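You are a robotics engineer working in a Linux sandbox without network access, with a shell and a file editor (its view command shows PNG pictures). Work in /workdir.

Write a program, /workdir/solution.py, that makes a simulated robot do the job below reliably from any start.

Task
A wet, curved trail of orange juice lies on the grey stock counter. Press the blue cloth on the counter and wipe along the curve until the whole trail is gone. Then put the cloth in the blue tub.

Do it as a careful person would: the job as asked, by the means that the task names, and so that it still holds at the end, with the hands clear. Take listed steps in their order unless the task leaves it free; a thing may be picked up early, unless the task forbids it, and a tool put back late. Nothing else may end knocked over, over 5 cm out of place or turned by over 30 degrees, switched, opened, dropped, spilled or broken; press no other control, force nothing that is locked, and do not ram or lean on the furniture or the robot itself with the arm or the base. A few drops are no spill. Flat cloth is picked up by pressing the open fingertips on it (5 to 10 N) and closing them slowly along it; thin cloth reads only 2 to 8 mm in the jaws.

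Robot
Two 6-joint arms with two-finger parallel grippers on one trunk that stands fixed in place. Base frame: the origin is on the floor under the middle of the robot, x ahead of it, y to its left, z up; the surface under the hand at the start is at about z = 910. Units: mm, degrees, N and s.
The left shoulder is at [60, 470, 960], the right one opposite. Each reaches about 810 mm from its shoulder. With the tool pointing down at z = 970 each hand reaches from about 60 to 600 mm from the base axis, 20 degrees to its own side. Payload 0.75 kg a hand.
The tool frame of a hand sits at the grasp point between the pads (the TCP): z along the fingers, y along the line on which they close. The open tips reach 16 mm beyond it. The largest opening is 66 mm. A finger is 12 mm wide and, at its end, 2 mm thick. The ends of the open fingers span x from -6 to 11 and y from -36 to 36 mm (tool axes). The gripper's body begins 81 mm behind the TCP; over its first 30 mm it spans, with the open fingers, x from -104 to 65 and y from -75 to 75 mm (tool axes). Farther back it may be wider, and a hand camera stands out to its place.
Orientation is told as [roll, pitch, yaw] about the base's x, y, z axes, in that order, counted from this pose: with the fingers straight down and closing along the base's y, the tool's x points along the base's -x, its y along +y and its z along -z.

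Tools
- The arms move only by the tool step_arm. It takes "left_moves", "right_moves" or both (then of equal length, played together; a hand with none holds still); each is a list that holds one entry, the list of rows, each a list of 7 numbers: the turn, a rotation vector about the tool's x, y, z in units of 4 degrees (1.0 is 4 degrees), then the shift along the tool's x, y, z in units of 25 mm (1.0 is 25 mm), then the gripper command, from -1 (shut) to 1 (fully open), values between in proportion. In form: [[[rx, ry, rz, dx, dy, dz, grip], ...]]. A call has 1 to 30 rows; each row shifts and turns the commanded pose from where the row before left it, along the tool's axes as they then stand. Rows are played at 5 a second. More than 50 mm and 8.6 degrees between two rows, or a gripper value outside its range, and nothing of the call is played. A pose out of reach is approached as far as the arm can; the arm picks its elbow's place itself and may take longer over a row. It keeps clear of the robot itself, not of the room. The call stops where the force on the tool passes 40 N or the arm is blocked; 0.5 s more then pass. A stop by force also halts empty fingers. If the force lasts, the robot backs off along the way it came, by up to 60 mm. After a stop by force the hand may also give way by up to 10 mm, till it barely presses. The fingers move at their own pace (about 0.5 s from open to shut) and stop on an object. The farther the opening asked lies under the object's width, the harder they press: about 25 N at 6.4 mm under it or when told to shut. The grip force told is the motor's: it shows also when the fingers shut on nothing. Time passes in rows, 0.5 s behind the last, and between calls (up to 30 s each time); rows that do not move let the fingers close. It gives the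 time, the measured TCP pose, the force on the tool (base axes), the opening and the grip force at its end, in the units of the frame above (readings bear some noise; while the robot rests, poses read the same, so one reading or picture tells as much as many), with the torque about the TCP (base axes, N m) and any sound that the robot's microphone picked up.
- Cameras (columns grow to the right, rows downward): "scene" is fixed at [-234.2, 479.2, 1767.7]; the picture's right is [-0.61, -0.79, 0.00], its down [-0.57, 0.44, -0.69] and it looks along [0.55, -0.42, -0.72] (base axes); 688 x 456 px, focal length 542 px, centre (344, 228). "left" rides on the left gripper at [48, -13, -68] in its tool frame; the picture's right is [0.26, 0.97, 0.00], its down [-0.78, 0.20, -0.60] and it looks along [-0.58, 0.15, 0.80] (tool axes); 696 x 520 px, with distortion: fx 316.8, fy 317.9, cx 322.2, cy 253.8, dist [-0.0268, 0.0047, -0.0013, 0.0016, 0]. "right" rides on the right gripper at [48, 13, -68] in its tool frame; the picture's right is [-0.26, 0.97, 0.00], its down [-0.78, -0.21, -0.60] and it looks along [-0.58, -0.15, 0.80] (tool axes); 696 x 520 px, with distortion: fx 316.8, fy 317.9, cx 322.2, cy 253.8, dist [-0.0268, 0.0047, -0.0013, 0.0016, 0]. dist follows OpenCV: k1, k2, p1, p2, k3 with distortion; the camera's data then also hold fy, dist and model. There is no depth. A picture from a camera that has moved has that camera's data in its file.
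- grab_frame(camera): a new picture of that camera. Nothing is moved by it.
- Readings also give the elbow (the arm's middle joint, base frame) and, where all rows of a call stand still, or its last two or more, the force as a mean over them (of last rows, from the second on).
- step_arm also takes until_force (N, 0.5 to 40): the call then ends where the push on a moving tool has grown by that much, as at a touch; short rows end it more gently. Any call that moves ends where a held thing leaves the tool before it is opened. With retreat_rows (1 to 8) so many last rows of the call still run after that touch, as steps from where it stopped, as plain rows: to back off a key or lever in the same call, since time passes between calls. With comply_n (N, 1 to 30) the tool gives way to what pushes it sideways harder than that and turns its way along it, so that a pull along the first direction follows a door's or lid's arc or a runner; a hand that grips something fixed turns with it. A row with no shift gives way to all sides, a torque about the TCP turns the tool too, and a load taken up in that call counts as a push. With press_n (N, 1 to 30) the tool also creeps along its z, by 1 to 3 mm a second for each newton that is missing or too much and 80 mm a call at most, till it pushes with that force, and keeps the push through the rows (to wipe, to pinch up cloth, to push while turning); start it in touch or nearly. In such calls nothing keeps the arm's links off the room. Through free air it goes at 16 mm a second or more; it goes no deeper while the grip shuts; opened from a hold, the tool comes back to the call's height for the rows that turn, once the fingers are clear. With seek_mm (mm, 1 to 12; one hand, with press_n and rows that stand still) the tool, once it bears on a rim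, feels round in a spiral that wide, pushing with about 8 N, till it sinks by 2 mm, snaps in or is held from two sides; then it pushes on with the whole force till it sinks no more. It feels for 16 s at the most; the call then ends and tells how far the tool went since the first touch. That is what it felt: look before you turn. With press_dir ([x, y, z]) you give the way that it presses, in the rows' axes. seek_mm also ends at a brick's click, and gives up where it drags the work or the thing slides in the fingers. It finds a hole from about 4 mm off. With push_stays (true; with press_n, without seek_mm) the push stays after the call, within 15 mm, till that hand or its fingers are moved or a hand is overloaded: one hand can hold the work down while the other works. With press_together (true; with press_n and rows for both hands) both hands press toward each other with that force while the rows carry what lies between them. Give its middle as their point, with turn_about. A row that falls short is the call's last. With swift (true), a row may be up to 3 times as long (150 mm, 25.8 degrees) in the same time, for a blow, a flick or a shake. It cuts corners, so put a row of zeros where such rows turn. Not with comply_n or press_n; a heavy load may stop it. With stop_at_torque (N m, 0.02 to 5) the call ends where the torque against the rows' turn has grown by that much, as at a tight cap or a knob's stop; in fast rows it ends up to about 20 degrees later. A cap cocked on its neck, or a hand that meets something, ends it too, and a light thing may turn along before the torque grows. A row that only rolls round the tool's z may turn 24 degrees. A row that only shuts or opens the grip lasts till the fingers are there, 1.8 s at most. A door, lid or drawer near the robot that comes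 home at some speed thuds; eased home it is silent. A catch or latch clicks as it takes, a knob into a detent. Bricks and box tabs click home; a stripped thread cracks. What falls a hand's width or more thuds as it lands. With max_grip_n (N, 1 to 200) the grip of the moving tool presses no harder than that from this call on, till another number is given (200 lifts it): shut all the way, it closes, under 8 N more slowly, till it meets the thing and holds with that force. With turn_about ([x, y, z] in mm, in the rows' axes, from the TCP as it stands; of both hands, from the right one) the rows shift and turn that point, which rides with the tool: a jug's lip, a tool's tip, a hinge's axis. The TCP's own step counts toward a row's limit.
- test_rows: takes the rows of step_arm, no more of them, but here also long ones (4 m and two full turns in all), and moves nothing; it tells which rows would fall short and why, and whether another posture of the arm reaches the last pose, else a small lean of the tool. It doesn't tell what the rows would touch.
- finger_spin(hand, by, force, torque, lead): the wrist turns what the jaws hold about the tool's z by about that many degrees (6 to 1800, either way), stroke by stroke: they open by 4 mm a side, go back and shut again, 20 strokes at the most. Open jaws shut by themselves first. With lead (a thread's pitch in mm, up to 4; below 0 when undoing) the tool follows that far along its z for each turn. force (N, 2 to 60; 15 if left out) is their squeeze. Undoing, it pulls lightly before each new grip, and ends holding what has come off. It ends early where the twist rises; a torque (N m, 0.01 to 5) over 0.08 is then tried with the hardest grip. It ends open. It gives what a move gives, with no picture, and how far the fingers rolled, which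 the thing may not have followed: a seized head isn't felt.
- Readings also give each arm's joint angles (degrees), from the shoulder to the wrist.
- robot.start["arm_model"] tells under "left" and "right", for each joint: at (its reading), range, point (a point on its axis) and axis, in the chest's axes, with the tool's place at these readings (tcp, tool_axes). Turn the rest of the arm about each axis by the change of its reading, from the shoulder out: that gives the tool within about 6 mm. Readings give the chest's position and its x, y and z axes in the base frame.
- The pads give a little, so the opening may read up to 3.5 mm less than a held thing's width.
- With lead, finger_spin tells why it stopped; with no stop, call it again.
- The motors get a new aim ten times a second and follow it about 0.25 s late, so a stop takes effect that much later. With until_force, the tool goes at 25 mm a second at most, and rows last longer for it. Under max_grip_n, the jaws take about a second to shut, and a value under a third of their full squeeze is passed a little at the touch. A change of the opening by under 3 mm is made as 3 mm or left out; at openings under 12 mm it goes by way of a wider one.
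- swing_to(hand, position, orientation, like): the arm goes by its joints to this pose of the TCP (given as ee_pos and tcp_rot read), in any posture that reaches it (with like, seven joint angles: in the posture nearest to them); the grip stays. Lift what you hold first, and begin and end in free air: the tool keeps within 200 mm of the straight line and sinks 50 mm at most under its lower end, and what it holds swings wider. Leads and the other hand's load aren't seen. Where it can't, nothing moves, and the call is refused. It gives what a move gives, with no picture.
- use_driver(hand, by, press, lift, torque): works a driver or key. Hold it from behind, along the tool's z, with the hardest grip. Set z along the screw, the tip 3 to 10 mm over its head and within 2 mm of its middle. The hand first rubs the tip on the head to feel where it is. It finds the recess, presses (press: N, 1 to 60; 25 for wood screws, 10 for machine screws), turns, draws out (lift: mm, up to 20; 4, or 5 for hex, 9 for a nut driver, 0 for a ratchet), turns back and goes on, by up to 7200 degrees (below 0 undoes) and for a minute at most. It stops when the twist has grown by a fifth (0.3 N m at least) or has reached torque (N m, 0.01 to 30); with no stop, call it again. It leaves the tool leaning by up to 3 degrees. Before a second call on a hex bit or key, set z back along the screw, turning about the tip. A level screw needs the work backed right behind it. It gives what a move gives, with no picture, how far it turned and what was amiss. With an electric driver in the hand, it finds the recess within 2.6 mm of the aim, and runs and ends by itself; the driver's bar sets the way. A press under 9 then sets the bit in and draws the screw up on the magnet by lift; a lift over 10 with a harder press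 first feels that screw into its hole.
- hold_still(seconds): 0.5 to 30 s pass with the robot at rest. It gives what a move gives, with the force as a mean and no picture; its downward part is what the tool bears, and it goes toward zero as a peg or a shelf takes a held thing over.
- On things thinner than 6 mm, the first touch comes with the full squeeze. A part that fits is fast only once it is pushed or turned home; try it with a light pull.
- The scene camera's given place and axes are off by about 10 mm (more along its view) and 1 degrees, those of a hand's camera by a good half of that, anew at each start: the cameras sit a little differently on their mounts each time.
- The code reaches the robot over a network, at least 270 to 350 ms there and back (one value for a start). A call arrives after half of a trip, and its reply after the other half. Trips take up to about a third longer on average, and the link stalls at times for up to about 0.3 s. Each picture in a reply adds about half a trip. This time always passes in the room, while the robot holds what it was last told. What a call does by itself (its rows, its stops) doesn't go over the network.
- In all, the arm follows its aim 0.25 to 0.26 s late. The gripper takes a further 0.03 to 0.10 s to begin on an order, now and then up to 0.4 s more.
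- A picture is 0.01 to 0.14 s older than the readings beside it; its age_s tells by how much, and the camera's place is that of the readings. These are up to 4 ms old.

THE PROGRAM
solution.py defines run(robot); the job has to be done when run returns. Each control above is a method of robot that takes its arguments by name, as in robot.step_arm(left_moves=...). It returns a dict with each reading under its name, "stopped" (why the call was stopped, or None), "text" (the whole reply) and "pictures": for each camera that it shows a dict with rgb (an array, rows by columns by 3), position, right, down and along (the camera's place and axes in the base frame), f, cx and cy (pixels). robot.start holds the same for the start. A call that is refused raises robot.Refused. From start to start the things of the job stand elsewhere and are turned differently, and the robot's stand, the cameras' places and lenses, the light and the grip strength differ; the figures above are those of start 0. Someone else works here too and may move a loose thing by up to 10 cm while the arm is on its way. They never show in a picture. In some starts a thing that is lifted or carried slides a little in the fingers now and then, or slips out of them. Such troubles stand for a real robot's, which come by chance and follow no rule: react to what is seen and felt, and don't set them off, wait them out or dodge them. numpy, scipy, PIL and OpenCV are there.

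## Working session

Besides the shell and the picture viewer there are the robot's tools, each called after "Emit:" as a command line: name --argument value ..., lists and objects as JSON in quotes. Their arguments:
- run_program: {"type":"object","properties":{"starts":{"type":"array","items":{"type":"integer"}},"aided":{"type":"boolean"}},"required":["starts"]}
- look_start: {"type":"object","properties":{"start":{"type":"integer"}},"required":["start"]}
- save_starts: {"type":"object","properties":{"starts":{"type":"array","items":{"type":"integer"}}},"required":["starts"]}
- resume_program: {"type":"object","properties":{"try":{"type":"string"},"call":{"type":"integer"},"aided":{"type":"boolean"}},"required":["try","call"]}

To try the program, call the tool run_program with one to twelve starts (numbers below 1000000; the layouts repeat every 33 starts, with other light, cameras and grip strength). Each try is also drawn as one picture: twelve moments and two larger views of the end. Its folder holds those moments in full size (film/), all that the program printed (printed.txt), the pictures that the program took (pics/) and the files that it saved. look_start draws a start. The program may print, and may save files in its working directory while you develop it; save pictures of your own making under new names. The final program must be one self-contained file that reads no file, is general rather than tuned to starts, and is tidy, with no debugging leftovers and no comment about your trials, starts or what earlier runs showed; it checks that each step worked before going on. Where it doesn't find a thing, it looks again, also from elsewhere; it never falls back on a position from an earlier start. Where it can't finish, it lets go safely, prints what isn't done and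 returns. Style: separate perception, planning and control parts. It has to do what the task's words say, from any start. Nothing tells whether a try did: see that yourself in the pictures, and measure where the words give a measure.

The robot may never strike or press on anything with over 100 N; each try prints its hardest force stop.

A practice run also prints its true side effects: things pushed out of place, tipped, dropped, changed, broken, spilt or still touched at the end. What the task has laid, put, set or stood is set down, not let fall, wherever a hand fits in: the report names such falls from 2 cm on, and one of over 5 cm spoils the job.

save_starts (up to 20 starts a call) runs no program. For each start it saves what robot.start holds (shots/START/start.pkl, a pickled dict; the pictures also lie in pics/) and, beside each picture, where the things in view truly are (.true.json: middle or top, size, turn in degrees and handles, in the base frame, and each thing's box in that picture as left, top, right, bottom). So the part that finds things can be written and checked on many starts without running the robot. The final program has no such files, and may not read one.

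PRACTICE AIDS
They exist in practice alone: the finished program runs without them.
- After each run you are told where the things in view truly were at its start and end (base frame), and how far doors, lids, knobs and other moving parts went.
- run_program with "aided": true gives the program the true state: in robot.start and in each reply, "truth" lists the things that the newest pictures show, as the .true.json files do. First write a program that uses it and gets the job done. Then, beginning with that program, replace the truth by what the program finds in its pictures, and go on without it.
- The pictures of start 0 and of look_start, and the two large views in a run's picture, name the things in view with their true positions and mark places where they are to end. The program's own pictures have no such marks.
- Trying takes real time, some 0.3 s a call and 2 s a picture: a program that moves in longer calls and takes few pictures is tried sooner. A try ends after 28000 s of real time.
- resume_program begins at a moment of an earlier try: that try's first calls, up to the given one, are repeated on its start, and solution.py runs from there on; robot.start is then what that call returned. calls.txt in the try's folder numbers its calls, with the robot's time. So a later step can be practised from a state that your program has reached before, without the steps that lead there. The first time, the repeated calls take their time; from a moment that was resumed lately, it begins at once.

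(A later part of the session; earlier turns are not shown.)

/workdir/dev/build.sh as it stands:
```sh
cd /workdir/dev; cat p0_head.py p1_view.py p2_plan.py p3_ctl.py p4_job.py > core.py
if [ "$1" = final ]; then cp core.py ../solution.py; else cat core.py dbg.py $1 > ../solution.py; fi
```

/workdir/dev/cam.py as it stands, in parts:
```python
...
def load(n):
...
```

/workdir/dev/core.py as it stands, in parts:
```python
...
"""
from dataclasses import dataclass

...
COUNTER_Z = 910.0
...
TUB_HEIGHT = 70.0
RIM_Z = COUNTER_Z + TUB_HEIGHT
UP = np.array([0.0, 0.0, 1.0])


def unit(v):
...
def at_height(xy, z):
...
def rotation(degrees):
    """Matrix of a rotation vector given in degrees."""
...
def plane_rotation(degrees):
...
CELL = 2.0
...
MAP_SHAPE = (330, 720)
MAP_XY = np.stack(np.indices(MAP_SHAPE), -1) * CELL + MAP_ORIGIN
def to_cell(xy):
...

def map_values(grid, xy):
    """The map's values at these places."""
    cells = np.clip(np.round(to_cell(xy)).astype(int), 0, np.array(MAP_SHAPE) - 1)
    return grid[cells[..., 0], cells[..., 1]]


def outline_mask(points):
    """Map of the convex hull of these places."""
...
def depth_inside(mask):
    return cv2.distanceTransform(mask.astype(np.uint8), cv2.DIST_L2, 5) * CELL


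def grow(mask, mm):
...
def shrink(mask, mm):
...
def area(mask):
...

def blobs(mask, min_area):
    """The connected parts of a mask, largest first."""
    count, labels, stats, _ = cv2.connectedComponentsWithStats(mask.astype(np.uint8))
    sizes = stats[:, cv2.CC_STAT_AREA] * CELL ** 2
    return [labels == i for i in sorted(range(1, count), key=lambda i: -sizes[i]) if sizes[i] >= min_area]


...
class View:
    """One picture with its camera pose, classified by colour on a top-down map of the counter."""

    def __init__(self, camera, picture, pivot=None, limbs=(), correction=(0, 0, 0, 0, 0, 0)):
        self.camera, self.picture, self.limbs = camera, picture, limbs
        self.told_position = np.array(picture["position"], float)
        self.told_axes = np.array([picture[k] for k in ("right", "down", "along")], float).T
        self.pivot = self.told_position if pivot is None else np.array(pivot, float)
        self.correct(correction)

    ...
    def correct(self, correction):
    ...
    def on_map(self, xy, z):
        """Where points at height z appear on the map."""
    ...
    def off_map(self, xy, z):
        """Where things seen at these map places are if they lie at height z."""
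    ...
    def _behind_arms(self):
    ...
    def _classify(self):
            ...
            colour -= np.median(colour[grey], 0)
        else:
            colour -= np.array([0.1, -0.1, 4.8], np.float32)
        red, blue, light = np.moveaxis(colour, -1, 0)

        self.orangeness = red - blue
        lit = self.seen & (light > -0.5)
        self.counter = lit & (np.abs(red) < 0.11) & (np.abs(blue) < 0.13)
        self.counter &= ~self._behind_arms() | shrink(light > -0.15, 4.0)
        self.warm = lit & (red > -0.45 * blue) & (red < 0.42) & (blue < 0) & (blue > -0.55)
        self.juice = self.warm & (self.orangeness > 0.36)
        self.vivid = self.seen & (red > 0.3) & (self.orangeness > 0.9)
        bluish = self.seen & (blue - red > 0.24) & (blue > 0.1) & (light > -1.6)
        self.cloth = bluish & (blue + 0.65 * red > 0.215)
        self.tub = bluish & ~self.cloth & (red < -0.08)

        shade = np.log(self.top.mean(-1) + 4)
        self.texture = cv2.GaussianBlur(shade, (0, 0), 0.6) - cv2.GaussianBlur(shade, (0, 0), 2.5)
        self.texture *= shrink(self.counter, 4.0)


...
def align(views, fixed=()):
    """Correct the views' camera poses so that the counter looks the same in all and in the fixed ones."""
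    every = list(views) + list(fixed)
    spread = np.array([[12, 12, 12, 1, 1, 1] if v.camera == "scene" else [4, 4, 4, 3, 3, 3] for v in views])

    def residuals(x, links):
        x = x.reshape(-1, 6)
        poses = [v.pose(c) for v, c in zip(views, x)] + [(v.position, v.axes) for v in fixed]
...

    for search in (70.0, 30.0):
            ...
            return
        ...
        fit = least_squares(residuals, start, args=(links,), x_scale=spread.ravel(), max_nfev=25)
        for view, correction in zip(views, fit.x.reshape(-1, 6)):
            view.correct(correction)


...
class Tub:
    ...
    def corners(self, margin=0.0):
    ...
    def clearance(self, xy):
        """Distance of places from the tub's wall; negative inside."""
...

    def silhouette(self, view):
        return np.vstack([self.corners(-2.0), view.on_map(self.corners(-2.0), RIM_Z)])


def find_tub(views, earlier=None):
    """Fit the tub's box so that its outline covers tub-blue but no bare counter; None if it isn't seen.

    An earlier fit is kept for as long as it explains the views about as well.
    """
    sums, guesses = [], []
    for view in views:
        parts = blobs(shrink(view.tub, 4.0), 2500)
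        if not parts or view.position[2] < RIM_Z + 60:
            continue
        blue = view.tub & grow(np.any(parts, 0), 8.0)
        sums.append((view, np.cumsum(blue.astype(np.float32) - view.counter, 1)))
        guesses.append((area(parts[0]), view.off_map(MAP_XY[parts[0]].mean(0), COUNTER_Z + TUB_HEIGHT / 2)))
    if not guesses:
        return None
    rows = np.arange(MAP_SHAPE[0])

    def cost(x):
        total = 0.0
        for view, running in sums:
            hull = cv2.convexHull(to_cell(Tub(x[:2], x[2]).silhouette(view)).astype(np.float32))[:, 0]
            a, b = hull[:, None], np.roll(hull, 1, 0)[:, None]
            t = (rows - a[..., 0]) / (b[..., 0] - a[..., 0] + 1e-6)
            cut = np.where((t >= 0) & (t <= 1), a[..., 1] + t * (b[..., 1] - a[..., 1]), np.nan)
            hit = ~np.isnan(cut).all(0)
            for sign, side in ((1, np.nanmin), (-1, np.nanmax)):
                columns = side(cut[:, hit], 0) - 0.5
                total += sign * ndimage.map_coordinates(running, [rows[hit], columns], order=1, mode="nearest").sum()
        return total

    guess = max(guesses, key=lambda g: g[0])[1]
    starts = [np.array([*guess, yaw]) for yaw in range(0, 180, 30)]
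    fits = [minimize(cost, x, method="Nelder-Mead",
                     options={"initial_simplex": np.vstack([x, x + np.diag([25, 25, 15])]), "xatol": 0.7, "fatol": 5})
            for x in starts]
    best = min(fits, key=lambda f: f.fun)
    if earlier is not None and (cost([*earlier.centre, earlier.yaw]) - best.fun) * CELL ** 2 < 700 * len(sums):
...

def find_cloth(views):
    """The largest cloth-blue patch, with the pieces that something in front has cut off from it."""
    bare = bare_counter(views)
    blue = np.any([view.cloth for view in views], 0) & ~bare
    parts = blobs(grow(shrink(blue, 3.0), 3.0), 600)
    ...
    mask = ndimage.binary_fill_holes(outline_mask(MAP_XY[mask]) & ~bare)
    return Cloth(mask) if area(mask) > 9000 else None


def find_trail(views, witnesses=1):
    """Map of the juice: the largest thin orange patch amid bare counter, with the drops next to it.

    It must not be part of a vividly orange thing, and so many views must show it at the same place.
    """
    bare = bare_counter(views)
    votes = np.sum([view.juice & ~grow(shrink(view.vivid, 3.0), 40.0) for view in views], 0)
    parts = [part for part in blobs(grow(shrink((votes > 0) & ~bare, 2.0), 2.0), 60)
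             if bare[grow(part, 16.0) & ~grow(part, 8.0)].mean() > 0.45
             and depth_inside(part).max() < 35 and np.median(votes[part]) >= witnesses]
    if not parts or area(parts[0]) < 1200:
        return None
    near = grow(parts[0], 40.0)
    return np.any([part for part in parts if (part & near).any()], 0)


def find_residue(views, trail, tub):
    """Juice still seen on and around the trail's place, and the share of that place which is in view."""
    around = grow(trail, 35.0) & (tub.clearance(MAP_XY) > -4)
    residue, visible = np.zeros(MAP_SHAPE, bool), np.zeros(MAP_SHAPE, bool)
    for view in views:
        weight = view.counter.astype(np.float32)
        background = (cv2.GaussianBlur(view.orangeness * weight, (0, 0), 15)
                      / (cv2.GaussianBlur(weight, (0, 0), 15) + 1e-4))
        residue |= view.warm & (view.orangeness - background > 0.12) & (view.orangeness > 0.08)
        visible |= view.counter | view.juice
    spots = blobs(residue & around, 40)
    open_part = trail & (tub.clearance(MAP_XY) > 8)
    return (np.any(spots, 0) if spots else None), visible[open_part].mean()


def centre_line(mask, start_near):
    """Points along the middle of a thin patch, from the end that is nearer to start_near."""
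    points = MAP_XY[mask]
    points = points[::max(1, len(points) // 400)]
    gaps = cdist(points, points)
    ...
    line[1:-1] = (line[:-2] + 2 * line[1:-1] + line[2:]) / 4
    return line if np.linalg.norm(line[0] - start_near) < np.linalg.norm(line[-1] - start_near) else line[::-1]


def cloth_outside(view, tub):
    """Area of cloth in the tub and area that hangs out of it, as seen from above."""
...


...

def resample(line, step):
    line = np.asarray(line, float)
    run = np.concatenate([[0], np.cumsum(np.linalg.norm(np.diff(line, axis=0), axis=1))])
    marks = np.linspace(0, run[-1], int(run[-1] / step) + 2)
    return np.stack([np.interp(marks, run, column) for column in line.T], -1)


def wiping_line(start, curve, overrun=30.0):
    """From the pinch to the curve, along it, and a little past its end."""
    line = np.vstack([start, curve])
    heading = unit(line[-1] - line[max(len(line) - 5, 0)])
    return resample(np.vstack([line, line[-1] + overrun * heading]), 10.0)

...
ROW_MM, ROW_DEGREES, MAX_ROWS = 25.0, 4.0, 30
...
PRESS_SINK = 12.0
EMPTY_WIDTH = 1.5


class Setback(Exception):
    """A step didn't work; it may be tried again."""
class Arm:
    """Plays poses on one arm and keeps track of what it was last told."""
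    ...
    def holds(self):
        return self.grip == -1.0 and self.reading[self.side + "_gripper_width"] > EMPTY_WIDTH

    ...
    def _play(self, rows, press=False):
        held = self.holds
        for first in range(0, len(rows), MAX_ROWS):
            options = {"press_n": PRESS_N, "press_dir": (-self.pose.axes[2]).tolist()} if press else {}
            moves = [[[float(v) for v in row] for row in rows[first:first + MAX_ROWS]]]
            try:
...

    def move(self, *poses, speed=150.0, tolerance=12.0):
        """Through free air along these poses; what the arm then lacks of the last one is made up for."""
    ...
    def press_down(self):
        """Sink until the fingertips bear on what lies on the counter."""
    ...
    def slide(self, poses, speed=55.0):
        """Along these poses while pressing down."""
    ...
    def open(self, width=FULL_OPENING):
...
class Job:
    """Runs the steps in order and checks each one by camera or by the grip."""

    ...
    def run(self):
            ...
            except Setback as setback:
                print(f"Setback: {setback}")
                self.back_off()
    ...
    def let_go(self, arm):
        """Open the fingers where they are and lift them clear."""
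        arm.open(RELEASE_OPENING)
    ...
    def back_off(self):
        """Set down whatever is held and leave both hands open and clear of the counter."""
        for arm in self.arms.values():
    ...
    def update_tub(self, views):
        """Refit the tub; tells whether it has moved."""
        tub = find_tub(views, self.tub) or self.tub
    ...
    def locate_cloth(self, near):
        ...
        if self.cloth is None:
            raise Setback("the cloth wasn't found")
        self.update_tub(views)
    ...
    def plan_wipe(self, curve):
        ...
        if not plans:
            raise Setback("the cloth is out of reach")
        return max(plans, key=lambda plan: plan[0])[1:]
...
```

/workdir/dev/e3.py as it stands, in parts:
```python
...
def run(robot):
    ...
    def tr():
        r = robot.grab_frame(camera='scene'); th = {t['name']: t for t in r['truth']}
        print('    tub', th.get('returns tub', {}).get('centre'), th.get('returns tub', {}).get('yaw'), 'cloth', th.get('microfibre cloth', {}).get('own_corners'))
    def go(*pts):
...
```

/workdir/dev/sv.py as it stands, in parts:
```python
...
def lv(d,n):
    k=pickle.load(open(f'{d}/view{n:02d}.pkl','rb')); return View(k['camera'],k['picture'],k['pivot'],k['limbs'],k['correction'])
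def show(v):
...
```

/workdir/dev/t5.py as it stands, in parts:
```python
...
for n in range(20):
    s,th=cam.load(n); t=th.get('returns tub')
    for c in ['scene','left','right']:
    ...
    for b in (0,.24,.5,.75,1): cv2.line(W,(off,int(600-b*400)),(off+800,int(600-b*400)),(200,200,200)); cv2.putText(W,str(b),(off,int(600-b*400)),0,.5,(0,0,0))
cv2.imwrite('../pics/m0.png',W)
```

View /workdir/pics/m0.png

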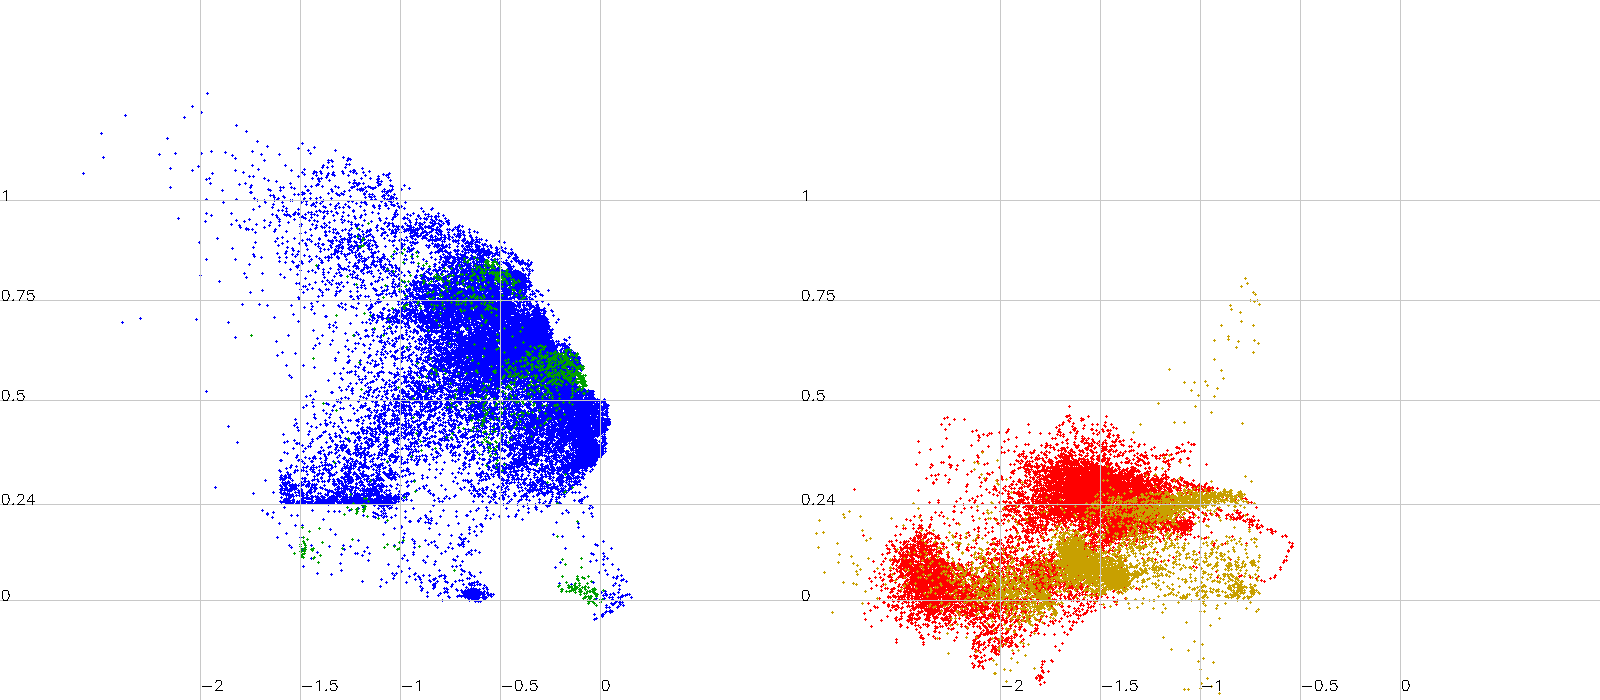

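```bash
cd /workdir/dev; mkdir -p old1; cp p*_*.py old1/; python3 - <<'E'
import re
s=open('p1_view.py').read()
def rep(a,b):
    global s
    assert s.count(a)==1,(s.count(a),a); s=s.replace(a,b)
rep('''def map_values(grid, xy):
    """The map's values at these places."""
    cells = np.clip(np.round(to_cell(xy)).astype(int), 0, np.array(MAP_SHAPE) - 1)
    return grid[cells[..., 0], cells[..., 1]]


''','')
rep('''    return cv2.distanceTransform(mask.astype(np.uint8), cv2.DIST_L2, 5) * CELL''',
'''    return np.minimum(cv2.distanceTransform(mask.astype(np.uint8), cv2.DIST_L2, 5), 1e4) * CELL''')
rep('''def blobs(mask, min_area):''','''def middle(mask):
    return MAP_XY[mask].mean(0)


def blobs(mask, min_area):''')
rep('''    def __init__(self, camera, picture, pivot=None, limbs=(), correction=(0, 0, 0, 0, 0, 0)):
        self.camera, self.picture, self.limbs = camera, picture, limbs
''','''    def __init__(self, camera, picture, correction, pivot=None, limbs=()):
        self.camera, self.picture, self.limbs = camera, picture, limbs
        self.anchored = camera == "scene"
''')
rep('''        self.counter &= ~self._behind_arms() | shrink(light > -0.15, 4.0)
        self.warm = lit & (red > -0.45 * blue) & (red < 0.42) & (blue < 0) & (blue > -0.55)
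''','''        behind_arms = self._behind_arms()
        self.counter &= ~behind_arms | shrink(light > -0.15, 4.0)
        self.warm = lit & (red > -0.45 * blue) & (red < 0.42) & (blue < 0) & (blue > -0.55)
''')
rep('''        self.vivid = self.seen''','''        self.warm &= ~behind_arms
        self.vivid = self.seen''')
rep('''        bluish = self.seen & (blue - red > 0.24) & (blue > 0.1) & (light > -1.6)
''','''        bluish = self.seen & (blue - red > np.interp(light, [-1.0, -0.3], [0.48, 0.26])) & (blue > 0.1) & (light > -1.8)
''')
rep('''        for view, correction in zip(views, fit.x.reshape(-1, 6)):
            view.correct(correction)
''','''        for i, (view, correction) in enumerate(zip(views, fit.x.reshape(-1, 6))):
            view.correct(correction)
            view.anchored |= any(i in link[:2] for link in links)
''')
a=s.index('    def silhouette(self, view):'); b=s.index('def find_cloth(views):')
s=s[:a]+'''    def silhouette(self, view):
        return np.vstack([self.corners(-2.0), view.on_map(self.corners(-2.0), RIM_Z)])

    def shift_from(self, other):
        return cdist(self.corners(), other.corners()).min(1).max()


def sum_within(running, points):
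    """Sum of a map over the convex hull of these places, from the running sums along its rows."""
    rows = np.arange(MAP_SHAPE[0])
    hull = cv2.convexHull(to_cell(points).astype(np.float32))[:, 0]
    a, b = hull[:, None], np.roll(hull, 1, 0)[:, None]
    t = (rows - a[..., 0]) / (b[..., 0] - a[..., 0] + 1e-6)
    cut = np.where((t >= 0) & (t <= 1), a[..., 1] + t * (b[..., 1] - a[..., 1]), np.nan)
    hit = ~np.isnan(cut).all(0)
    first, last = (ndimage.map_coordinates(running, [rows[hit], side(cut[:, hit], 0) - 0.5], order=1, mode="nearest")
                   for side in (np.nanmin, np.nanmax))
    return (last - first).sum() * CELL ** 2


def find_tub(views, earlier=None):
    """Fit the tub's box so that its outline covers tub-blue but no bare counter; None if it isn't seen.

    With an earlier fit the tub is sought near it, and that fit is kept while it explains the views as well.
    """
    evidence, guesses = [], []
    for view in views:
        if view.position[2] < RIM_Z + 60 or (earlier is not None and not view.anchored):
            continue
        parts = blobs(shrink(view.tub & ~grow(shrink(view.cloth, 2.0), 4.0), 4.0), 1200)
        places = [view.off_map(middle(part), COUNTER_Z + TUB_HEIGHT / 2) for part in parts]
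        guesses += [(area(part), place) for part, place in zip(parts, places)
                    if earlier is None or np.linalg.norm(place - earlier.centre) < 2 * MAX_TUB_SHIFT]
        blue = view.tub & grow(union(parts), 8.0)
        evidence.append((view, np.cumsum(blue.astype(np.float32) - view.counter, 1)))
    if not guesses and earlier is None:
        return None

    def cost(x):
        shift = 0.0 if earlier is None else np.linalg.norm(x[:2] - earlier.centre)
        covered = sum(sum_within(running, Tub(x[:2], x[2]).silhouette(view)) for view, running in evidence)
        return 4 * shift + 1000 * max(shift - MAX_TUB_SHIFT, 0.0) - covered

    starts = [] if earlier is None else [np.array([*earlier.centre, earlier.yaw])]
    if guesses:
        starts += [np.array([*max(guesses, key=lambda guess: guess[0])[1], yaw]) for yaw in range(0, 180, 30)]
    fits = [minimize(cost, x, method="Nelder-Mead",
                     options={"initial_simplex": np.vstack([x, x + np.diag([25, 25, 15])]), "xatol": 0.7, "fatol": 20})
            for x in starts]
    best = min(fits, key=lambda fit: fit.fun)
    if earlier is None:
        return Tub(best.x[:2], best.x[2] % 180) if best.fun < -6000 else None
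    return Tub(best.x[:2], best.x[2] % 180) if cost(starts[0]) - best.fun > 500 * len(evidence) else earlier


def bare_counter(views):
    return union([shrink(view.counter, 3.0) for view in views])


@dataclass
class Cloth:
    mask: np.ndarray

    @property
    def centre(self):
        return middle(self.mask)

    @property
    def lies_flat(self):
        return area(self.mask) > 60000

    @property
    def outline(self):
        hull = cv2.convexHull(MAP_XY[self.mask].astype(np.float32))[:, 0]
        return resample(np.vstack([hull, hull[:1]]), 10.0)

    def lies_on(self, tub):
        return area(self.mask & (tub.clearance(MAP_XY) < -20)) > 3000

    def has_moved(self, views):
        return area(shrink(self.mask, 12.0) & bare_counter(views)) > 0.03 * area(self.mask)

    def revised(self, views):
        """The cloth as these views show it, with the parts that they hide taken as unchanged."""
        seen = find_cloth(views)
        if seen is None:
            return self
        return Cloth(seen.mask | grow(shrink(self.mask & ~bare_counter(views), 8.0), 8.0))


'''+s[b:]
rep('''def middle(mask):''','''def union(masks):
    return np.any([np.zeros(MAP_SHAPE, bool), *masks], 0)


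def middle(mask):''')
rep("blue = np.any([view.cloth for view in views], 0) & ~bare","blue = union(view.cloth for view in views) & ~bare")
rep("area(mask) > 9000 else None","area(mask) > 11000 else None")
a=s.index('def find_trail(views'); b=s.index('def centre_line(')
s=s[:a]+'''def find_trail(views, witnesses=1):
    """Map of the juice: the largest thin orange patch amid bare counter, with the drops next to it.

    It must not be part of a vividly orange thing, and must show at the same place from so many standpoints.
    """
    bare = bare_counter(views)
    standpoints = {}
    for view in views:
        standpoint = "scene" if view.camera == "scene" else tuple(view.told_position // 30)
        standpoints.setdefault(standpoint, []).append(view.juice & ~grow(shrink(view.vivid, 3.0), 40.0))
    votes = np.sum([union(masks) for masks in standpoints.values()], 0)
    parts = [part for part in blobs(grow(shrink((votes > 0) & ~bare, 2.0), 2.0), 60)
             if bare[grow(part, 16.0) & ~grow(part, 8.0)].mean() > 0.45
             and depth_inside(part).max() < 35 and np.median(votes[part]) >= witnesses]
    if not parts or area(parts[0]) < 1200:
        return None
    near = grow(parts[0], 40.0)
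    return union(part for part in parts if (part & near).any())


def find_residue(views, trail, tub):
    """Map of the juice that is still seen on and around the trail's place; None if there is none."""
    tinted, clean = [], []
    for view in views:
        weight = view.counter.astype(np.float32)
        background = (cv2.GaussianBlur(view.orangeness * weight, (0, 0), 15)
                      / (cv2.GaussianBlur(weight, (0, 0), 15) + 1e-4))
        tinted.append(view.warm & (view.orangeness - background > 0.11) & (view.orangeness > 0.08))
        clean.append(shrink(view.counter & (view.orangeness - background < 0.05), 8.0))
    around = grow(trail, 35.0) & (tub.clearance(MAP_XY) > -4)
    spots = blobs(union(tinted) & ~union(clean) & around, 40)
    return union(spots) if spots else None


'''+s[b:]
rep('''def centre_line(mask, start_near):
    """Points along the middle of a thin patch, from the end that is nearer to start_near."""''','''def centre_line(mask):
    """Points along the middle of a thin patch, from one end to the other."""''')
rep("    return line if np.linalg.norm(line[0] - start_near) < np.linalg.norm(line[-1] - start_near) else line[::-1]","    return line")
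a=s.index('def cloth_outside(')
s=s[:a]+'''def cloth_is_in(tub, view):
    """Whether a view from above shows the cloth in the tub, with none of it hanging out."""
    within = outline_mask(tub.silhouette(view)) & (tub.clearance(view.off_map(MAP_XY, RIM_Z)) < 6)
    cloth = union(part for part in blobs(shrink(view.cloth, 2.0), 300) if (part & grow(within, 15.0)).any())
    return area(cloth & within) > 5000 and area(cloth & ~within) < 500


class Eyes:
    """Takes pictures and ties them all to one frame by the counter's texture."""

    def __init__(self, robot, arms):
        self.robot, self.arms = robot, arms
        self.references = []
        self.corrections = {camera: np.zeros(6) for camera in ("scene", *arms)}

    def look(self, *cameras):
        views = []
        for camera in cameras:
            picture = self.robot.grab_frame(camera=camera)["pictures"][camera]
            if camera == "scene":
                limbs = [limb for arm in self.arms.values() for limb in arm.limbs()]
                views.append(View(camera, picture, self.corrections[camera], limbs=limbs))
            else:
                views.append(View(camera, picture, self.corrections[camera], pivot=self.arms[camera].tcp))
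                align(views[-1:], self.references)
        return views

    def calibrate(self, views):
        """Align these views with each other and keep them as references for later ones."""
        scenes = [view for view in views if view.camera == "scene"]
        self.references = scenes[:1] + [view for view in views if view.camera != "scene"]
        align(self.references)
        self.corrections.update({view.camera: view.correction for view in self.references})
        for view in scenes[1:]:
            view.correct(self.corrections["scene"])


'''
open('p1_view.py','w').write(s)

s=open('p0_head.py').read()
rep("RIM_Z = COUNTER_Z + TUB_HEIGHT\n","RIM_Z = COUNTER_Z + TUB_HEIGHT\nMAX_TUB_SHIFT = 130.0\n")
s=s.rstrip('\n')+'''


def resample(line, step):
    """Evenly spaced points along a polyline, at most step apart."""
    line = np.asarray(line, float)
    run = np.concatenate([[0], np.cumsum(np.linalg.norm(np.diff(line, axis=0), axis=1))])
    marks = np.linspace(0, run[-1], int(run[-1] / step) + 2)
    return np.stack([np.interp(marks, run, column) for column in line.T], -1)


'''
open('p0_head.py','w').write(s)
E
cat > p2_plan.py <<'E'
# ======================================================================================
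# Planning
# ======================================================================================

FINGERTIP = 16.0
TOOL_DOWN = np.diag([-1.0, 1.0, -1.0])
TOUCH_Z = COUNTER_Z + 4.0
RELEASE_Z = COUNTER_Z + 32.0
FULL_OPENING = 66.0
RELEASE_OPENING = 30.0
PINCH_MARGIN = 45.0
TUB_NUDGE = 12.0
DETOURS = np.mgrid[-100:101:4, -100:101:4].reshape(2, -1).T.astype(float)


@dataclass
class Pose:
    """Where the fingertips are, with the tool's axes as columns."""
    tip: np.ndarray
    axes: np.ndarray

    @property
    def tcp(self):
        return self.tip - FINGERTIP * self.axes[:, 2]

    @property
    def yaw(self):
        _, _, z, w = Rotation.from_matrix(self.axes @ TOOL_DOWN).as_quat()
        return np.degrees(2 * np.arctan2(z, w))

    def raised(self, mm):
        return Pose(self.tip + mm * UP, self.axes)


def hand_points(opening):
    """Points on the fingers, the camera and the gripper's body, from the fingertips, in tool axes."""
    fingers = [[x * (9 + 0.17 * back), y * (opening / 2 + 4 + min(0.55 * back, 38)), -back]
               for back in range(0, 91, 10) for x in (-1, 0, 1) for y in (-1, 0, 1)]
    camera = [[x, y, -73] for x in (36, 60) for y in (-25, 0, 25)]
    body = [[x, y, -97] for x in (-104, -50, 0, 65) for y in (-75, -25, 25, 75)]
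    return np.array(fingers + camera + body, float)


def first(options):
    return next((option for option in options if option is not None), None)


class Planner:
    """Chooses poses and paths that one arm reaches without touching the tub."""

    def __init__(self, model, chest, camera_place, camera_axes):
        shoulder, elbow, wrist = (np.array(model["point"][i], float) for i in (1, 3, 5))
        self.shoulder = shoulder + chest
        self.upper, self.fore = np.linalg.norm(elbow - shoulder), np.linalg.norm(wrist - elbow)
        self.hand = np.linalg.norm(model["tcp"] - wrist) + FINGERTIP
        self.max_bend = model["range"][5][1] - 6.0
        self.camera_place = camera_place
        self.free_sight = unit(camera_axes[:, 2] - 0.35 * camera_axes[:, 1])

    def bearing(self, xy):
        out = xy[:2] - self.shoulder[:2]
        return np.degrees(np.arctan2(out[1], out[0]))

    def axes(self, xy, tilts, yaw):
        """For each tilt, the tool's axes with the fingers down and their tips leaning away from the shoulder."""
        hinge = rotation(self.bearing(xy) * UP) @ [0.0, -1.0, 0.0]
        return rotation(np.outer(tilts, hinge)) @ rotation(yaw * UP) @ TOOL_DOWN

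    def efforts(self, tips, axes, tilts):
        """These grow with the tilt and as the arm nears full stretch; they are infinite out of reach."""
        wrist = tips - self.hand * axes[:, :, 2] - self.shoulder
        span = np.linalg.norm(wrist, axis=1)
        stretch = span / (self.upper + self.fore)
        fold = np.arccos(np.clip((self.fore ** 2 + span ** 2 - self.upper ** 2) / (2 * self.fore * span), -1, 1))
        bend = np.degrees(np.arcsin(wrist[:, 2] / span) - fold) + 90 - tilts
        possible = (stretch > 0.3) & (stretch < 0.96) & (bend < self.max_bend)
        return np.where(possible, np.abs(tilts) / 30 + 40 * np.maximum(stretch - 0.9, 0.0), np.inf)

    @staticmethod
    def clears(pose, tub, opening):
        """Whether all of the hand that is below the rim is well outside or well inside the tub."""
        if tub is None:
            return True
        points = pose.tip + hand_points(opening) @ pose.axes.T
        gaps = tub.clearance(points[points[:, 2] < RIM_Z + 10, :2])
        return (gaps > 12).all() or (gaps < -12).all()

    def pose(self, tip, tub=None, opening=0.0, yaw=None):
        """The easiest pose with the fingertips there, or None."""
        tilts = np.arange(-10, np.interp(tip[2] - COUNTER_Z, [20, 150], [33, 66]), 2)
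        axes = self.axes(tip, tilts, self.bearing(tip) if yaw is None else yaw)
        efforts = self.efforts(tip, axes, tilts)
        easy = [Pose(tip, axes[i]) for i in np.argsort(efforts) if efforts[i] < efforts.min() + 0.25]
        return first(pose for pose in easy if self.clears(pose, tub, opening))

    def reaches(self, xy):
        return self.pose(at_height(xy, TOUCH_Z)) is not None

    def pose_near(self, tip, tub=None, opening=0.0, yaw=None):
        """As pose, but drawn in toward the shoulder as far as it has to be."""
        inward = at_height(unit(self.shoulder[:2] - tip[:2]), 0.0)
        return first(self.pose(tip + inward * mm, tub, opening, yaw) for mm in range(0, 400, 10))

    def column(self, xy, start_z, end_z, tub=None, opening=0.0, yaw=None):
        """Poses straight up or down at a place, bent in toward the shoulder where they are out of reach."""
        heights = np.linspace(start_z, end_z, int(abs(end_z - start_z) / 35) + 2)
        return [self.pose(at_height(xy, z), tub, opening, yaw) or self.pose_near(at_height(xy, z), yaw=yaw)
                for z in heights]

    def viewpoint(self, xy, height):
        """A pose whose camera sees this place past the fingers from that high above the counter, or None."""
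        tilts = np.arange(0, 50, 3)
        axes = self.axes(xy, tilts, 0.0)
        sights = axes @ self.free_sight
        cameras = at_height(xy, COUNTER_Z) + sights * height / np.minimum(sights[:, 2:], -0.1)
        tips = cameras + axes @ (FINGERTIP * UP - self.camera_place)
        efforts = self.efforts(tips, axes, tilts)
        best = np.argmin(efforts)
        return Pose(tips[best], axes[best]) if efforts[best] < np.inf else None

    def pinch(self, cloth, near, tub, margin=PINCH_MARGIN):
        """The pose on the cloth that is closest to this place, if it can be this far in from the hem; or None."""
        depth = depth_inside(cloth.mask)[::4, ::4]
        on_cloth = depth >= min(PINCH_MARGIN, 0.7 * depth.max())
        places = MAP_XY[::4, ::4][on_cloth]
        costs = np.linalg.norm(places - near, axis=1) + 3 * np.maximum(margin - depth[on_cloth], 0)
        return first(self.pose(at_height(xy, TOUCH_Z), tub, FULL_OPENING, self.bearing(xy) + turn)
                     for xy in places[np.argsort(costs)] if self.reaches(xy)
                     for turn in (0, 30, -30, 60, -60, 90, -90))

    def stroke(self, line, cloth, tub, yaw):
        """Poses that drag the cloth, pinched at the line's start with this yaw, along the line.

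        They turn aside where the hand or the cloth's hem would run into the tub, or the reach ends.
        """
        place, detour, poses = line[0], np.zeros(2), []
        outline, turn = cloth.outline - place, yaw - self.bearing(place)
        for xy in line[1:]:
            costs = (DETOURS ** 2).sum(1) + 0.5 * ((DETOURS - detour) ** 2).sum(1)
            places = (xy + DETOURS[i] for i in np.argsort(costs))
            pose = first(self.pose(at_height(p, TOUCH_Z), tub, yaw=self.bearing(p) + turn)
                         for p in places if tub.clearance(p + outline).min() > -TUB_NUDGE)
            if pose is None:
                break
            outline = swing_in(outline, pose.tip[:2] - place)
            place, detour = pose.tip[:2], pose.tip[:2] - xy
            poses.append(pose)
        return poses

    def release(self, tub):
        """The pose low in the middle of the tub at which to let go, or None."""
        inward = unit(self.shoulder[:2] - tub.centre)
        return first(self.pose(at_height(tub.centre + mm * inward, RELEASE_Z + higher), tub, RELEASE_OPENING)
                     for higher in (0, 12, 24) for mm in (0, 10, 20, 30))


def swing_in(outline, step):
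    """The outline of a sheet, from the point it is dragged by, after that point has made this step."""
    centre = outline.mean(0)
    friction_radius = 0.65 * np.linalg.norm(outline - centre, axis=1).mean()
    turn = (centre[1] * step[0] - centre[0] * step[1]) / (friction_radius ** 2 + centre @ centre)
    return outline @ plane_rotation(np.degrees(turn)).T


def wiping_line(start, curve, overrun=30.0):
    """From the pinch to the curve, along it, and a little past its end."""
    line = np.vstack([start, curve])
    heading = unit(line[-1] - line[max(len(line) - 5, 0)])
    return resample(np.vstack([line, line[-1] + overrun * heading]), 10.0)


def with_scrub(stroke, length=60.0, times=2):
    """The stroke, then to and fro over its last part, which the least of the cloth passes over."""
    last = [pose for pose in stroke if np.linalg.norm(pose.tip - stroke[-1].tip) < length]
    return stroke + times * (last[::-1] + last)


def leading_margin(curve, tub):
    """How much cloth should run ahead of the fingers: more where the tub keeps them off the curve."""
    return np.clip(92.0 - tub.clearance(curve).min(), PINCH_MARGIN, 80.0)


def carrying_height(cloth, xy):
    """The fingertips' height at which the cloth, pinched at this place, hangs clear of the tub's rim."""
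    hang = np.linalg.norm(cloth.outline - xy, axis=1).max() if cloth.lies_flat else np.inf
    return RIM_Z + min(hang + 30.0, 320.0)


E
python3 - <<'E'
s=open('/workdir/dev/p3_ctl.py').read()
def rep(a,b):
    global s
    assert s.count(a)==1,(s.count(a),a); s=s.replace(a,b)
rep("EMPTY_WIDTH = 1.5\n","CLOTH_WIDTHS = (1.2, 45.0)\n")
rep('''        return self.grip == -1.0 and self.reading[self.side + "_gripper_width"] > EMPTY_WIDTH''',
'''        return self.grip == -1.0 and CLOTH_WIDTHS[0] < self.reading[self.side + "_gripper_width"] < CLOTH_WIDTHS[1]''')
rep("for first in range(0, len(rows), MAX_ROWS):","for begin in range(0, len(rows), MAX_ROWS):")
rep("rows[first:first + MAX_ROWS]","rows[begin:begin + MAX_ROWS]")
rep("speed=150.0, tolerance=12.0","speed=150.0, tolerance=20.0")
open('/workdir/dev/p3_ctl.py','w').write(s)
E
cat > p4_job.py <<'E'
# ======================================================================================
# The job
# ======================================================================================

VIEW_HEIGHT = 320.0
HOVER_Z = RIM_Z + 40.0
MAX_STEPS = 20
MAX_WIPES = 5


class Job:
    """Runs the steps in order and checks each one by camera or by the grip."""

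    def __init__(self, robot):
        self.arms = {side: Arm(robot, side) for side in ("left", "right")}
        self.eyes = Eyes(robot, self.arms)
        self.trail = self.tub = self.cloth = None
        self.unwiped = None
        self.wipes = 0
        self.stowed = self.inspected = False

    def run(self):
        for _ in range(MAX_STEPS):
            step = self.next_step()
            if step is None:
                break
            try:
                step()
            except Setback as setback:
                print(f"Setback: {setback}")
                self.back_off()
        self.report()

    def next_step(self):
        if self.trail is None or self.tub is None:
            return self.survey
        if self.unwiped is not None and self.wipes < MAX_WIPES:
            return self.wipe
        if not self.stowed:
            return self.put_away
        return None if self.inspected else self.inspect

    def report(self):
        wiped = self.trail is not None and self.unwiped is None
        if not wiped:
            print("Not done: the trail of juice isn't wiped away.")
        if not self.stowed:
            print("Not done: the cloth isn't in the tub.")
        if wiped and self.stowed:
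            print("Done: the trail is gone and the cloth is in the tub." if self.inspected
                  else "Not done: the last look at the counter and the tub.")

    # ---- moving about

    def nearest_arm(self, xy):
        return min(self.arms.values(), key=lambda arm: np.linalg.norm(arm.planner.shoulder[:2] - xy))

    def other(self, arm):
        return next(other for other in self.arms.values() if other is not arm)

    @property
    def tub_arm(self):
        return self.nearest_arm(self.tub.centre)

    def travel(self, arm, goal, **options):
        """With the other arm parked, to a pose by a way that stays above the things on the counter."""
        self.park(self.other(arm))
        arm.move(goal, **options)

    def park(self, arm):
        rest = arm.planner.shoulder + np.array([240.0, 0.0, 190.0])
        if np.linalg.norm(arm.pose.tip - rest) > 60:
            arm.move(arm.planner.pose(rest), speed=200.0, tolerance=40.0)

    def let_go(self, arm):
        """Open the fingers where they are and lift them clear."""
        arm.open(RELEASE_OPENING)
        tip = arm.pose.tip
        if tip[2] < HOVER_Z:
            arm.move(*arm.planner.column(tip, tip[2] + 20, HOVER_Z + 30, self.tub, RELEASE_OPENING, arm.aim.yaw),
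                     speed=100.0, tolerance=30.0)
        arm.open()

    def lay_down(self, arm):
        """Carry the cloth to the end of the trail that is farthest from the tub, and set it down there."""
        places = MAP_XY[self.trail]
        place = arm.planner.pose_near(at_height(places[np.argmax(self.tub.clearance(places))], RELEASE_Z)).tip
        tip = arm.pose.tip
        height = max(tip[2], RIM_Z + 240)
        arm.move(*arm.planner.column(tip, tip[2], height, yaw=arm.aim.yaw), speed=110.0, tolerance=40.0)
        arm.move(arm.planner.pose_near(at_height(place, height)), speed=110.0, tolerance=40.0)
        arm.move(*arm.planner.column(place, height, RELEASE_Z), speed=70.0, tolerance=40.0)
        self.let_go(arm)

    def back_off(self):
        """Set down whatever is held and leave both hands open and clear of the counter."""
        for arm in self.arms.values():
            for _ in range(3):
                try:
                    if arm.holds and arm.pose.tip[2] > RELEASE_Z + 15:
                        self.lay_down(arm)
                    elif arm.grip < 1.0 or arm.pose.tip[2] < RIM_Z + 15:
                        self.let_go(arm)
                    break
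                except Setback as setback:
                    print(f"Setback: {setback}")

    # ---- looking

    def look_at(self, xy, arm=None):
        """Scene and hand views of a place, or of the nearest place that the hand gets into sight."""
        arm = arm or self.nearest_arm(xy)
        inward = unit(arm.planner.shoulder[:2] - xy)
        pose = first(arm.planner.viewpoint(xy + mm * inward, VIEW_HEIGHT) for mm in range(0, 600, 20))
        self.travel(arm, pose, speed=200.0, tolerance=40.0)
        return self.eyes.look("scene", arm.side)

    def look_round(self, tub, trail):
        """Scene and hand views of the tub, then of the trail's place."""
        arm = self.nearest_arm(tub.centre)
        return self.look_at(tub.centre, arm) + self.look_at(middle(trail), arm)

    def search(self, find, views):
        """Apply find to the views; as long as it finds nothing, add views from along the counter."""
        found = find(views)
        left, right = (self.arms[side].planner.shoulder[:2] for side in ("left", "right"))
        for share in (0.4, 0.15, 0.65, 0.9, -0.1):
            if found is not None:
                break
            views = views + self.look_at(left + share * (right - left) + [350.0, 0.0])
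            found = find(views)
        return found

    def update_tub(self, views):
        """Refit the tub; tells whether it has moved."""
        earlier, self.tub = self.tub, find_tub(views, self.tub)
        return self.tub.shift_from(earlier) > 15

    def locate(self):
        """See where the tub and the cloth are now."""
        views = self.look_round(self.tub, self.trail)
        if self.update_tub(views[2:]) | self.update_tub(views):
            views = self.look_round(self.tub, self.trail)
            self.update_tub(views)
        self.cloth = self.search(find_cloth, views)
        if self.cloth is None:
            raise Setback("the cloth wasn't found")

    def check_trail(self, views):
        """Note what is left to wipe."""
        residue = find_residue(views, self.trail, self.tub)
        self.unwiped = None if residue is None else centre_line(residue)

    # ---- handling the cloth

    def take(self, arm, pose):
        """Pinch the cloth at this pose, unless a last look shows a change; gives the cloth as it then lies."""
        cloth, self.cloth = self.cloth, None
        self.travel(arm, arm.planner.pose_near(at_height(pose.tip, HOVER_Z), yaw=pose.yaw))
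        views = self.eyes.look("scene", arm.side)
        if self.update_tub(views) or cloth.has_moved(views):
            raise Setback("the cloth or the tub has been moved")
        arm.move(pose.raised(18.0 if cloth.lies_flat else 35.0), speed=100.0, tolerance=15.0)
        arm.press_down()
        arm.pinch()
        self.stowed = self.inspected = False
        views = self.eyes.look("scene")
        self.update_tub(views)
        return cloth.revised(views)

    def drag(self, curve):
        """Pinch the cloth at the hem that leads and press it along the curve; gives the part that was out of reach."""
        plans = []
        for arm in (self.tub_arm, self.other(self.tub_arm)):
            pinch = arm.planner.pinch(self.cloth, curve[0], self.tub, leading_margin(curve, self.tub))
            if pinch is not None:
                plans.append((arm, pinch, np.array([not arm.planner.reaches(xy) for xy in curve])))
        if not plans:
            raise Setback("the cloth is out of reach")
        arm, pinch, beyond = min(plans, key=lambda plan: plan[2].sum())
        cloth = self.take(arm, pinch)
        stroke = arm.planner.stroke(wiping_line(pinch.tip[:2], curve), cloth, self.tub, pinch.yaw)
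        if not stroke:
            raise Setback("the tub is in the way")
        arm.slide(with_scrub(stroke))
        self.let_go(arm)
        return curve[beyond]

    def lift(self):
        """Pinch the cloth near its middle and raise it until it hangs free; gives the height."""
        arm = self.tub_arm
        pinch = arm.planner.pinch(self.cloth, self.cloth.centre, self.tub)
        if pinch is None:
            raise Setback("the cloth can't be got at")
        height = carrying_height(self.take(arm, pinch), pinch.tip[:2])
        arm.move(*arm.planner.column(pinch.tip, arm.pose.tip[2] + 20, height, self.tub, yaw=pinch.yaw),
                 speed=110.0, tolerance=25.0)
        return height

    def hover_over_tub(self, arm, height):
        """Carry the cloth over the tub and see that it is still there; gives the last views."""
        for _ in range(3):
            arm.move(arm.planner.pose_near(at_height(self.tub.centre, height)), speed=110.0)
            views = self.eyes.look("scene", arm.side)
            if not self.update_tub(views):
                return views
        raise Setback("the tub's place isn't clear")

    # ---- the steps

    def survey(self):
        """Find the tub, the trail and the cloth, and calibrate the cameras on the way."""
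        glance = self.eyes.look("scene", "left", "right")
        self.eyes.calibrate(glance)
        tub, trail = self.search(find_tub, glance), self.search(find_trail, glance)
        if tub is not None and trail is not None:
            views = self.look_round(tub, trail)
            self.eyes.calibrate(glance + views)
            self.tub = self.search(find_tub, views)
            self.trail = self.search(partial(find_trail, witnesses=2), views)
            self.cloth = find_cloth(views)
        if self.tub is None or self.trail is None:
            raise Setback("the tub or the trail wasn't found")
        self.unwiped = centre_line(self.trail)

    def wipe(self):
        """Wipe along what is left of the trail, from the end that is nearer to the cloth."""
        if self.cloth is None:
            self.locate()
        if self.cloth.lies_on(self.tub):
            self.lift()
            self.lay_down(self.tub_arm)
            return
        to_ends = np.linalg.norm(self.unwiped[[0, -1]] - self.cloth.centre, axis=1)
        rest = self.drag(self.unwiped if to_ends[0] < to_ends[1] else self.unwiped[::-1])
        self.unwiped = rest if len(rest) > 2 else None
        self.wipes += 1

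    def put_away(self):
        """Lift the cloth, see that the trail is gone, and lower the cloth into the tub."""
        self.locate()
        arm = self.tub_arm
        toward_tub = unit(self.tub.centre - self.cloth.centre)
        if not arm.planner.reaches(self.cloth.centre + 60 * toward_tub):
            self.drag(self.cloth.centre + np.outer([100, 150, 200], toward_tub))
            return
        height = self.lift()
        self.check_trail(self.hover_over_tub(arm, height)[:1])
        if self.unwiped is not None and self.wipes < MAX_WIPES:
            raise Setback("some juice is left")
        release = arm.planner.release(self.tub)
        if release is None:
            raise Setback("the tub is out of reach")
        arm.move(*arm.planner.column(release.tip, height, release.tip[2], self.tub, RELEASE_OPENING),
                 speed=60.0, tolerance=40.0)
        self.let_go(arm)
        self.stowed = True

    def inspect(self):
        """See that the cloth lies in the tub and that no juice is left."""
        views = self.look_round(self.tub, self.trail)
        self.update_tub(views)
        self.stowed = cloth_is_in(self.tub, views[1])
        self.check_trail(views)
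        self.inspected = True


def run(robot):
    Job(robot).run()
E
sed -i 's/^from dataclasses import dataclass$/from dataclasses import dataclass\nfrom functools import partial/' p0_head.py
cat > dbg.py <<'E'


# ---------------- development logging
np.set_printoptions(precision=0, suppress=True, linewidth=250)
import pickle as _pk, time as _tm
_op = Arm._play
def _play(self, rows, press=False):
    try: _op(self, rows, press)
    finally:
        r, k = self.reading, self.side
        tilt = np.degrees(np.arccos(min(1, -self.pose.axes[2, 2])))
        print(f"  t={r['t']:.0f} {k[0]} n={len(rows)} {'P' if press else ' '} tip={self.pose.tip} aim={self.aim.tip} tilt={tilt:.0f} F={np.array(r[k+'_contact_force'])} w={r[k+'_gripper_width']}")
Arm._play = _play
_ol = Eyes.look
_n = [0]
def _look(self, *c):
    vs = _ol(self, *c)
    for v in vs:
        _n[0] += 1
        _pk.dump(dict(camera=v.camera, picture=dict(v.picture), pivot=v.pivot, limbs=v.limbs, correction=v.correction, anchored=v.anchored), open(f'view{_n[0]:02d}.pkl', 'wb'))
    print('  look', _n[0], *[f"{np.round(v.correction, 0)}{'' if v.anchored else ' LOOSE'}" for v in vs if v.camera != 'scene'])
    return vs
Eyes.look = _look
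def _wrap(name):
    f = getattr(Job, name)
    def g(self, *a, **k):
        old = self.tub
        try: return f(self, *a, **k)
        finally:
            if name != 'update_tub' or self.tub is not old:
                print(f'# {name}: tub', self.tub and f'{self.tub.centre} {self.tub.yaw:.0f}', 'cloth', self.cloth and f'{self.cloth.centre} {area(self.cloth.mask):.0f}', 'trail', None if self.trail is None else area(self.trail), 'unwiped', None if self.unwiped is None else (len(self.unwiped), self.unwiped[0]), 'stowed', self.stowed)
    setattr(Job, name, g)
for _m in ('survey', 'update_tub', 'locate', 'inspect'): _wrap(_m)
E
sed -i "s/return View(k\['camera'\],k\['picture'\],k\['pivot'\],k\['limbs'\],k\['correction'\])/v=View(k['camera'],k['picture'],k['correction'],k['pivot'],k['limbs']); v.anchored=k.get('anchored',True); return v/" sv.py
cat > t3.py <<'E'
from core import *
import cam,time
np.set_printoptions(precision=0, suppress=True, linewidth=200)
class Rb:
    def grab_frame(self,camera): return self.start
ims=[]
for n in range(20):
    s,th=cam.load(n); rb=Rb(); rb.start=s; J=Job(rb); t0=time.time()
    V=J.eyes.look('scene','left','right'); J.eyes.calibrate(V)
    J.tub=find_tub(V); tr=find_trail(V); J.cloth=find_cloth(V); t1=time.time()
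    curve=centre_line(tr); curve=curve if curve[0,1]<curve[-1,1] else curve[::-1]
    plans=[]
    for arm in (J.tub_arm,J.other(J.tub_arm)):
        p=arm.planner.pinch(J.cloth,curve[0],J.tub,leading_margin(curve,J.tub))
        if p is not None: plans.append((arm,p,np.array([not arm.planner.reaches(xy) for xy in curve])))
    arm,pinch,beyond=min(plans,key=lambda p:p[2].sum())
    stroke=arm.planner.stroke(wiping_line(pinch.tip[:2],curve),J.cloth,J.tub,pinch.yaw)
    tl=lambda p:round(np.degrees(np.arccos(min(1,-p.axes[2,2]))))
    rel=J.tub_arm.planner.release(J.tub); T=th.get('returns tub')
    print(n,area(tr),J.cloth.centre-th['microfibre cloth']['centre'][:2],'tub err',T and J.tub.centre-T['centre'][:2],arm.side,pinch.tip,tl(pinch),beyond.sum(),stroke[-1].tip,[tl(p) for p in stroke[::6]],'gap',round(J.tub.clearance(MAP_XY[tr]).min()),rel.tip,tl(rel),round(t1-t0,1),round(time.time()-t1,1))
    o=V[0].top.copy(); o[~V[0].counter]*=.6; o[J.cloth.mask]+=(0,40,40); o[tr]=(255,128,0); o=np.clip(o,0,255).astype('u1')
    c=lambda P:np.round(to_cell(P)[:,::-1]).astype('i4')
    ol=J.cloth.outline-pinch.tip[:2]; pl=pinch.tip[:2]
    for p in stroke: ol=swing_in(ol,p.tip[:2]-pl); pl=p.tip[:2]
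    cv2.polylines(o,[c(ol+pl)],True,(0,255,255))
    cv2.polylines(o,[c(J.tub.corners())],True,(255,0,0)); cv2.polylines(o,[c(np.array([p.tip[:2] for p in stroke]))],False,(0,255,0)); cv2.putText(o,str(n),(115,50),0,.6,(255,255,0))
    ims.append(o[30:290,110:620])
cv2.imwrite('../pics/m0.png',np.vstack([np.hstack(ims[i:i+4]) for i in range(0,20,4)])[...,::-1])
E
sh build.sh; python3 t3.py
```

```text
0 4936.0 [ 8. -1.] tub err [ 3. 12.] left [368. -72. 914.] 28 0 [328. 185. 914.] [26, 12, 2, 0, 0, 0] gap 163 [398. 440. 942.] 0 0.7 0.0
1 4788.0 [-7.  3.] tub err [ 1. -2.] left [352. -32. 914.] 16 0 [331. 233. 914.] [14, 2, 0, 0, 0, 0] gap 256 [350. 561. 942.] 0 0.6 0.0
2 4868.0 [2. 0.] tub err [4. 2.] left [344. -32. 914.] 16 0 [327. 231. 914.] [14, 2, 0, 0, 0, 0] gap 193 [350. 515. 942.] 0 0.6 0.0
3 4564.0 [-0.  1.] tub err [2. 4.] left [344. -24. 914.] 14 0 [337. 239. 914.] [12, 0, 0, 0, 0, 0] gap 147 [497. 443. 942.] 0 0.6 0.0
4 4900.0 [  8. -12.] tub err [-5. -8.] left [344. -40. 914.] 18 0 [323. 221. 914.] [16, 2, 0, 0, 0, 0] gap 150 [472. 422. 942.] 0 0.6 0.0
5 5156.0 [1. 2.] tub err [-1.  2.] left [344. -56. 914.] 22 0 [299. 153. 914.] [18, 6, 0, 0, 0, 0] gap -6 [409. 323. 942.] 0 0.6 0.2
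6 4908.0 [-1. -6.] tub err [ 3. -3.] left [352. -32. 914.] 16 0 [333. 229. 914.] [14, 2, 0, 0, 0, 0] gap 68 [432. 367. 942.] 0 0.6 0.0
7 4772.0 [-4. -5.] tub err [ 2. -2.] left [392. -32. 914.] 22 0 [377. 232. 914.] [20, 8, 0, 0, 0, 0] gap 202 [478. 524. 942.] 0 0.6 0.0
8 4860.0 [ 5. -3.] tub err [ 0. -4.] left [344. -32. 914.] 16 0 [329. 230. 914.] [14, 0, 0, 0, 0, 0] gap 78 [414. 414. 942.] 0 0.6 0.0
9 4672.0 [ 3. -6.] tub err [ 1. -5.] left [360. -32. 914.] 18 0 [332. 233. 914.] [16, 2, 0, 0, 0, 0] gap 218 [504. 494. 942.] 0 0.6 0.0
10 4872.0 [5. 3.] tub err [-4.  3.] left [352. -72. 914.] 26 0 [327. 186. 914.] [24, 10, 2, 0, 0, 0] gap 98 [349. 396. 942.] 0 0.5 0.0
11 4840.0 [-0.  5.] tub err [8. 1.] left [400. -24. 914.] 22 0 [382. 236. 914.] [20, 8, 0, 0, 0, 0] gap 101 [562. 400. 942.] 0 0.5 0.0
12 4808.0 [ 7. -6.] tub err [11. -3.] left [352. -32. 914.] 16 0 [328. 225. 914.] [14, 2, 0, 0, 0, 0] gap 214 [509. 493. 942.] 0 0.5 0.0
13 4840.0 [ 1. -7.] tub err [-5. -6.] left [336. -40. 914.] 16 0 [319. 225. 914.] [14, 2, 0, 0, 0, 0] gap 107 [416. 438. 942.] 0 0.5 0.0
14 4816.0 [ 6. -5.] tub err [ 6. -3.] left [352. -32. 914.] 16 0 [327. 216. 914.] [14, 2, 0, 0, 0, 0] gap 48 [473. 348. 942.] 0 0.4 0.0
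15 4824.0 [ 7. -6.] tub err [7. 1.] left [352. -32. 914.] 16 0 [334. 233. 914.] [14, 2, 0, 0, 0, 0] gap 115 [413. 425. 942.] 0 0.5 0.0
16 4836.0 [ 5. -2.] tub err [2. 1.] left [352. -32. 914.] 16 0 [330. 233. 914.] [14, 2, 0, 0, 0, 0] gap 70 [373. 388. 942.] 0 0.5 0.0
17 4980.0 [-1. -5.] tub err [3. 3.] left [344. -80. 914.] 26 0 [327. 182. 914.] [24, 12, 2, 0, 0, 0] gap 67 [475. 319. 942.] 0 0.6 0.0
18 4596.0 [-5.  6.] tub err [-0.  3.] right [ 392. -168.  914.] 0 0 [375.  90. 914.] [0, 0, 8, 22, 26, 32] gap 220 [525. 399. 942.] 0 0.5 0.1
19 4836.0 [-4. -6.] tub err [ 4. -2.] left [344. -32. 914.] 16 0 [332. 232. 914.] [14, 0, 0, 0, 0, 0] gap 182 [342. 483. 942.] 0 0.6 0.0
```

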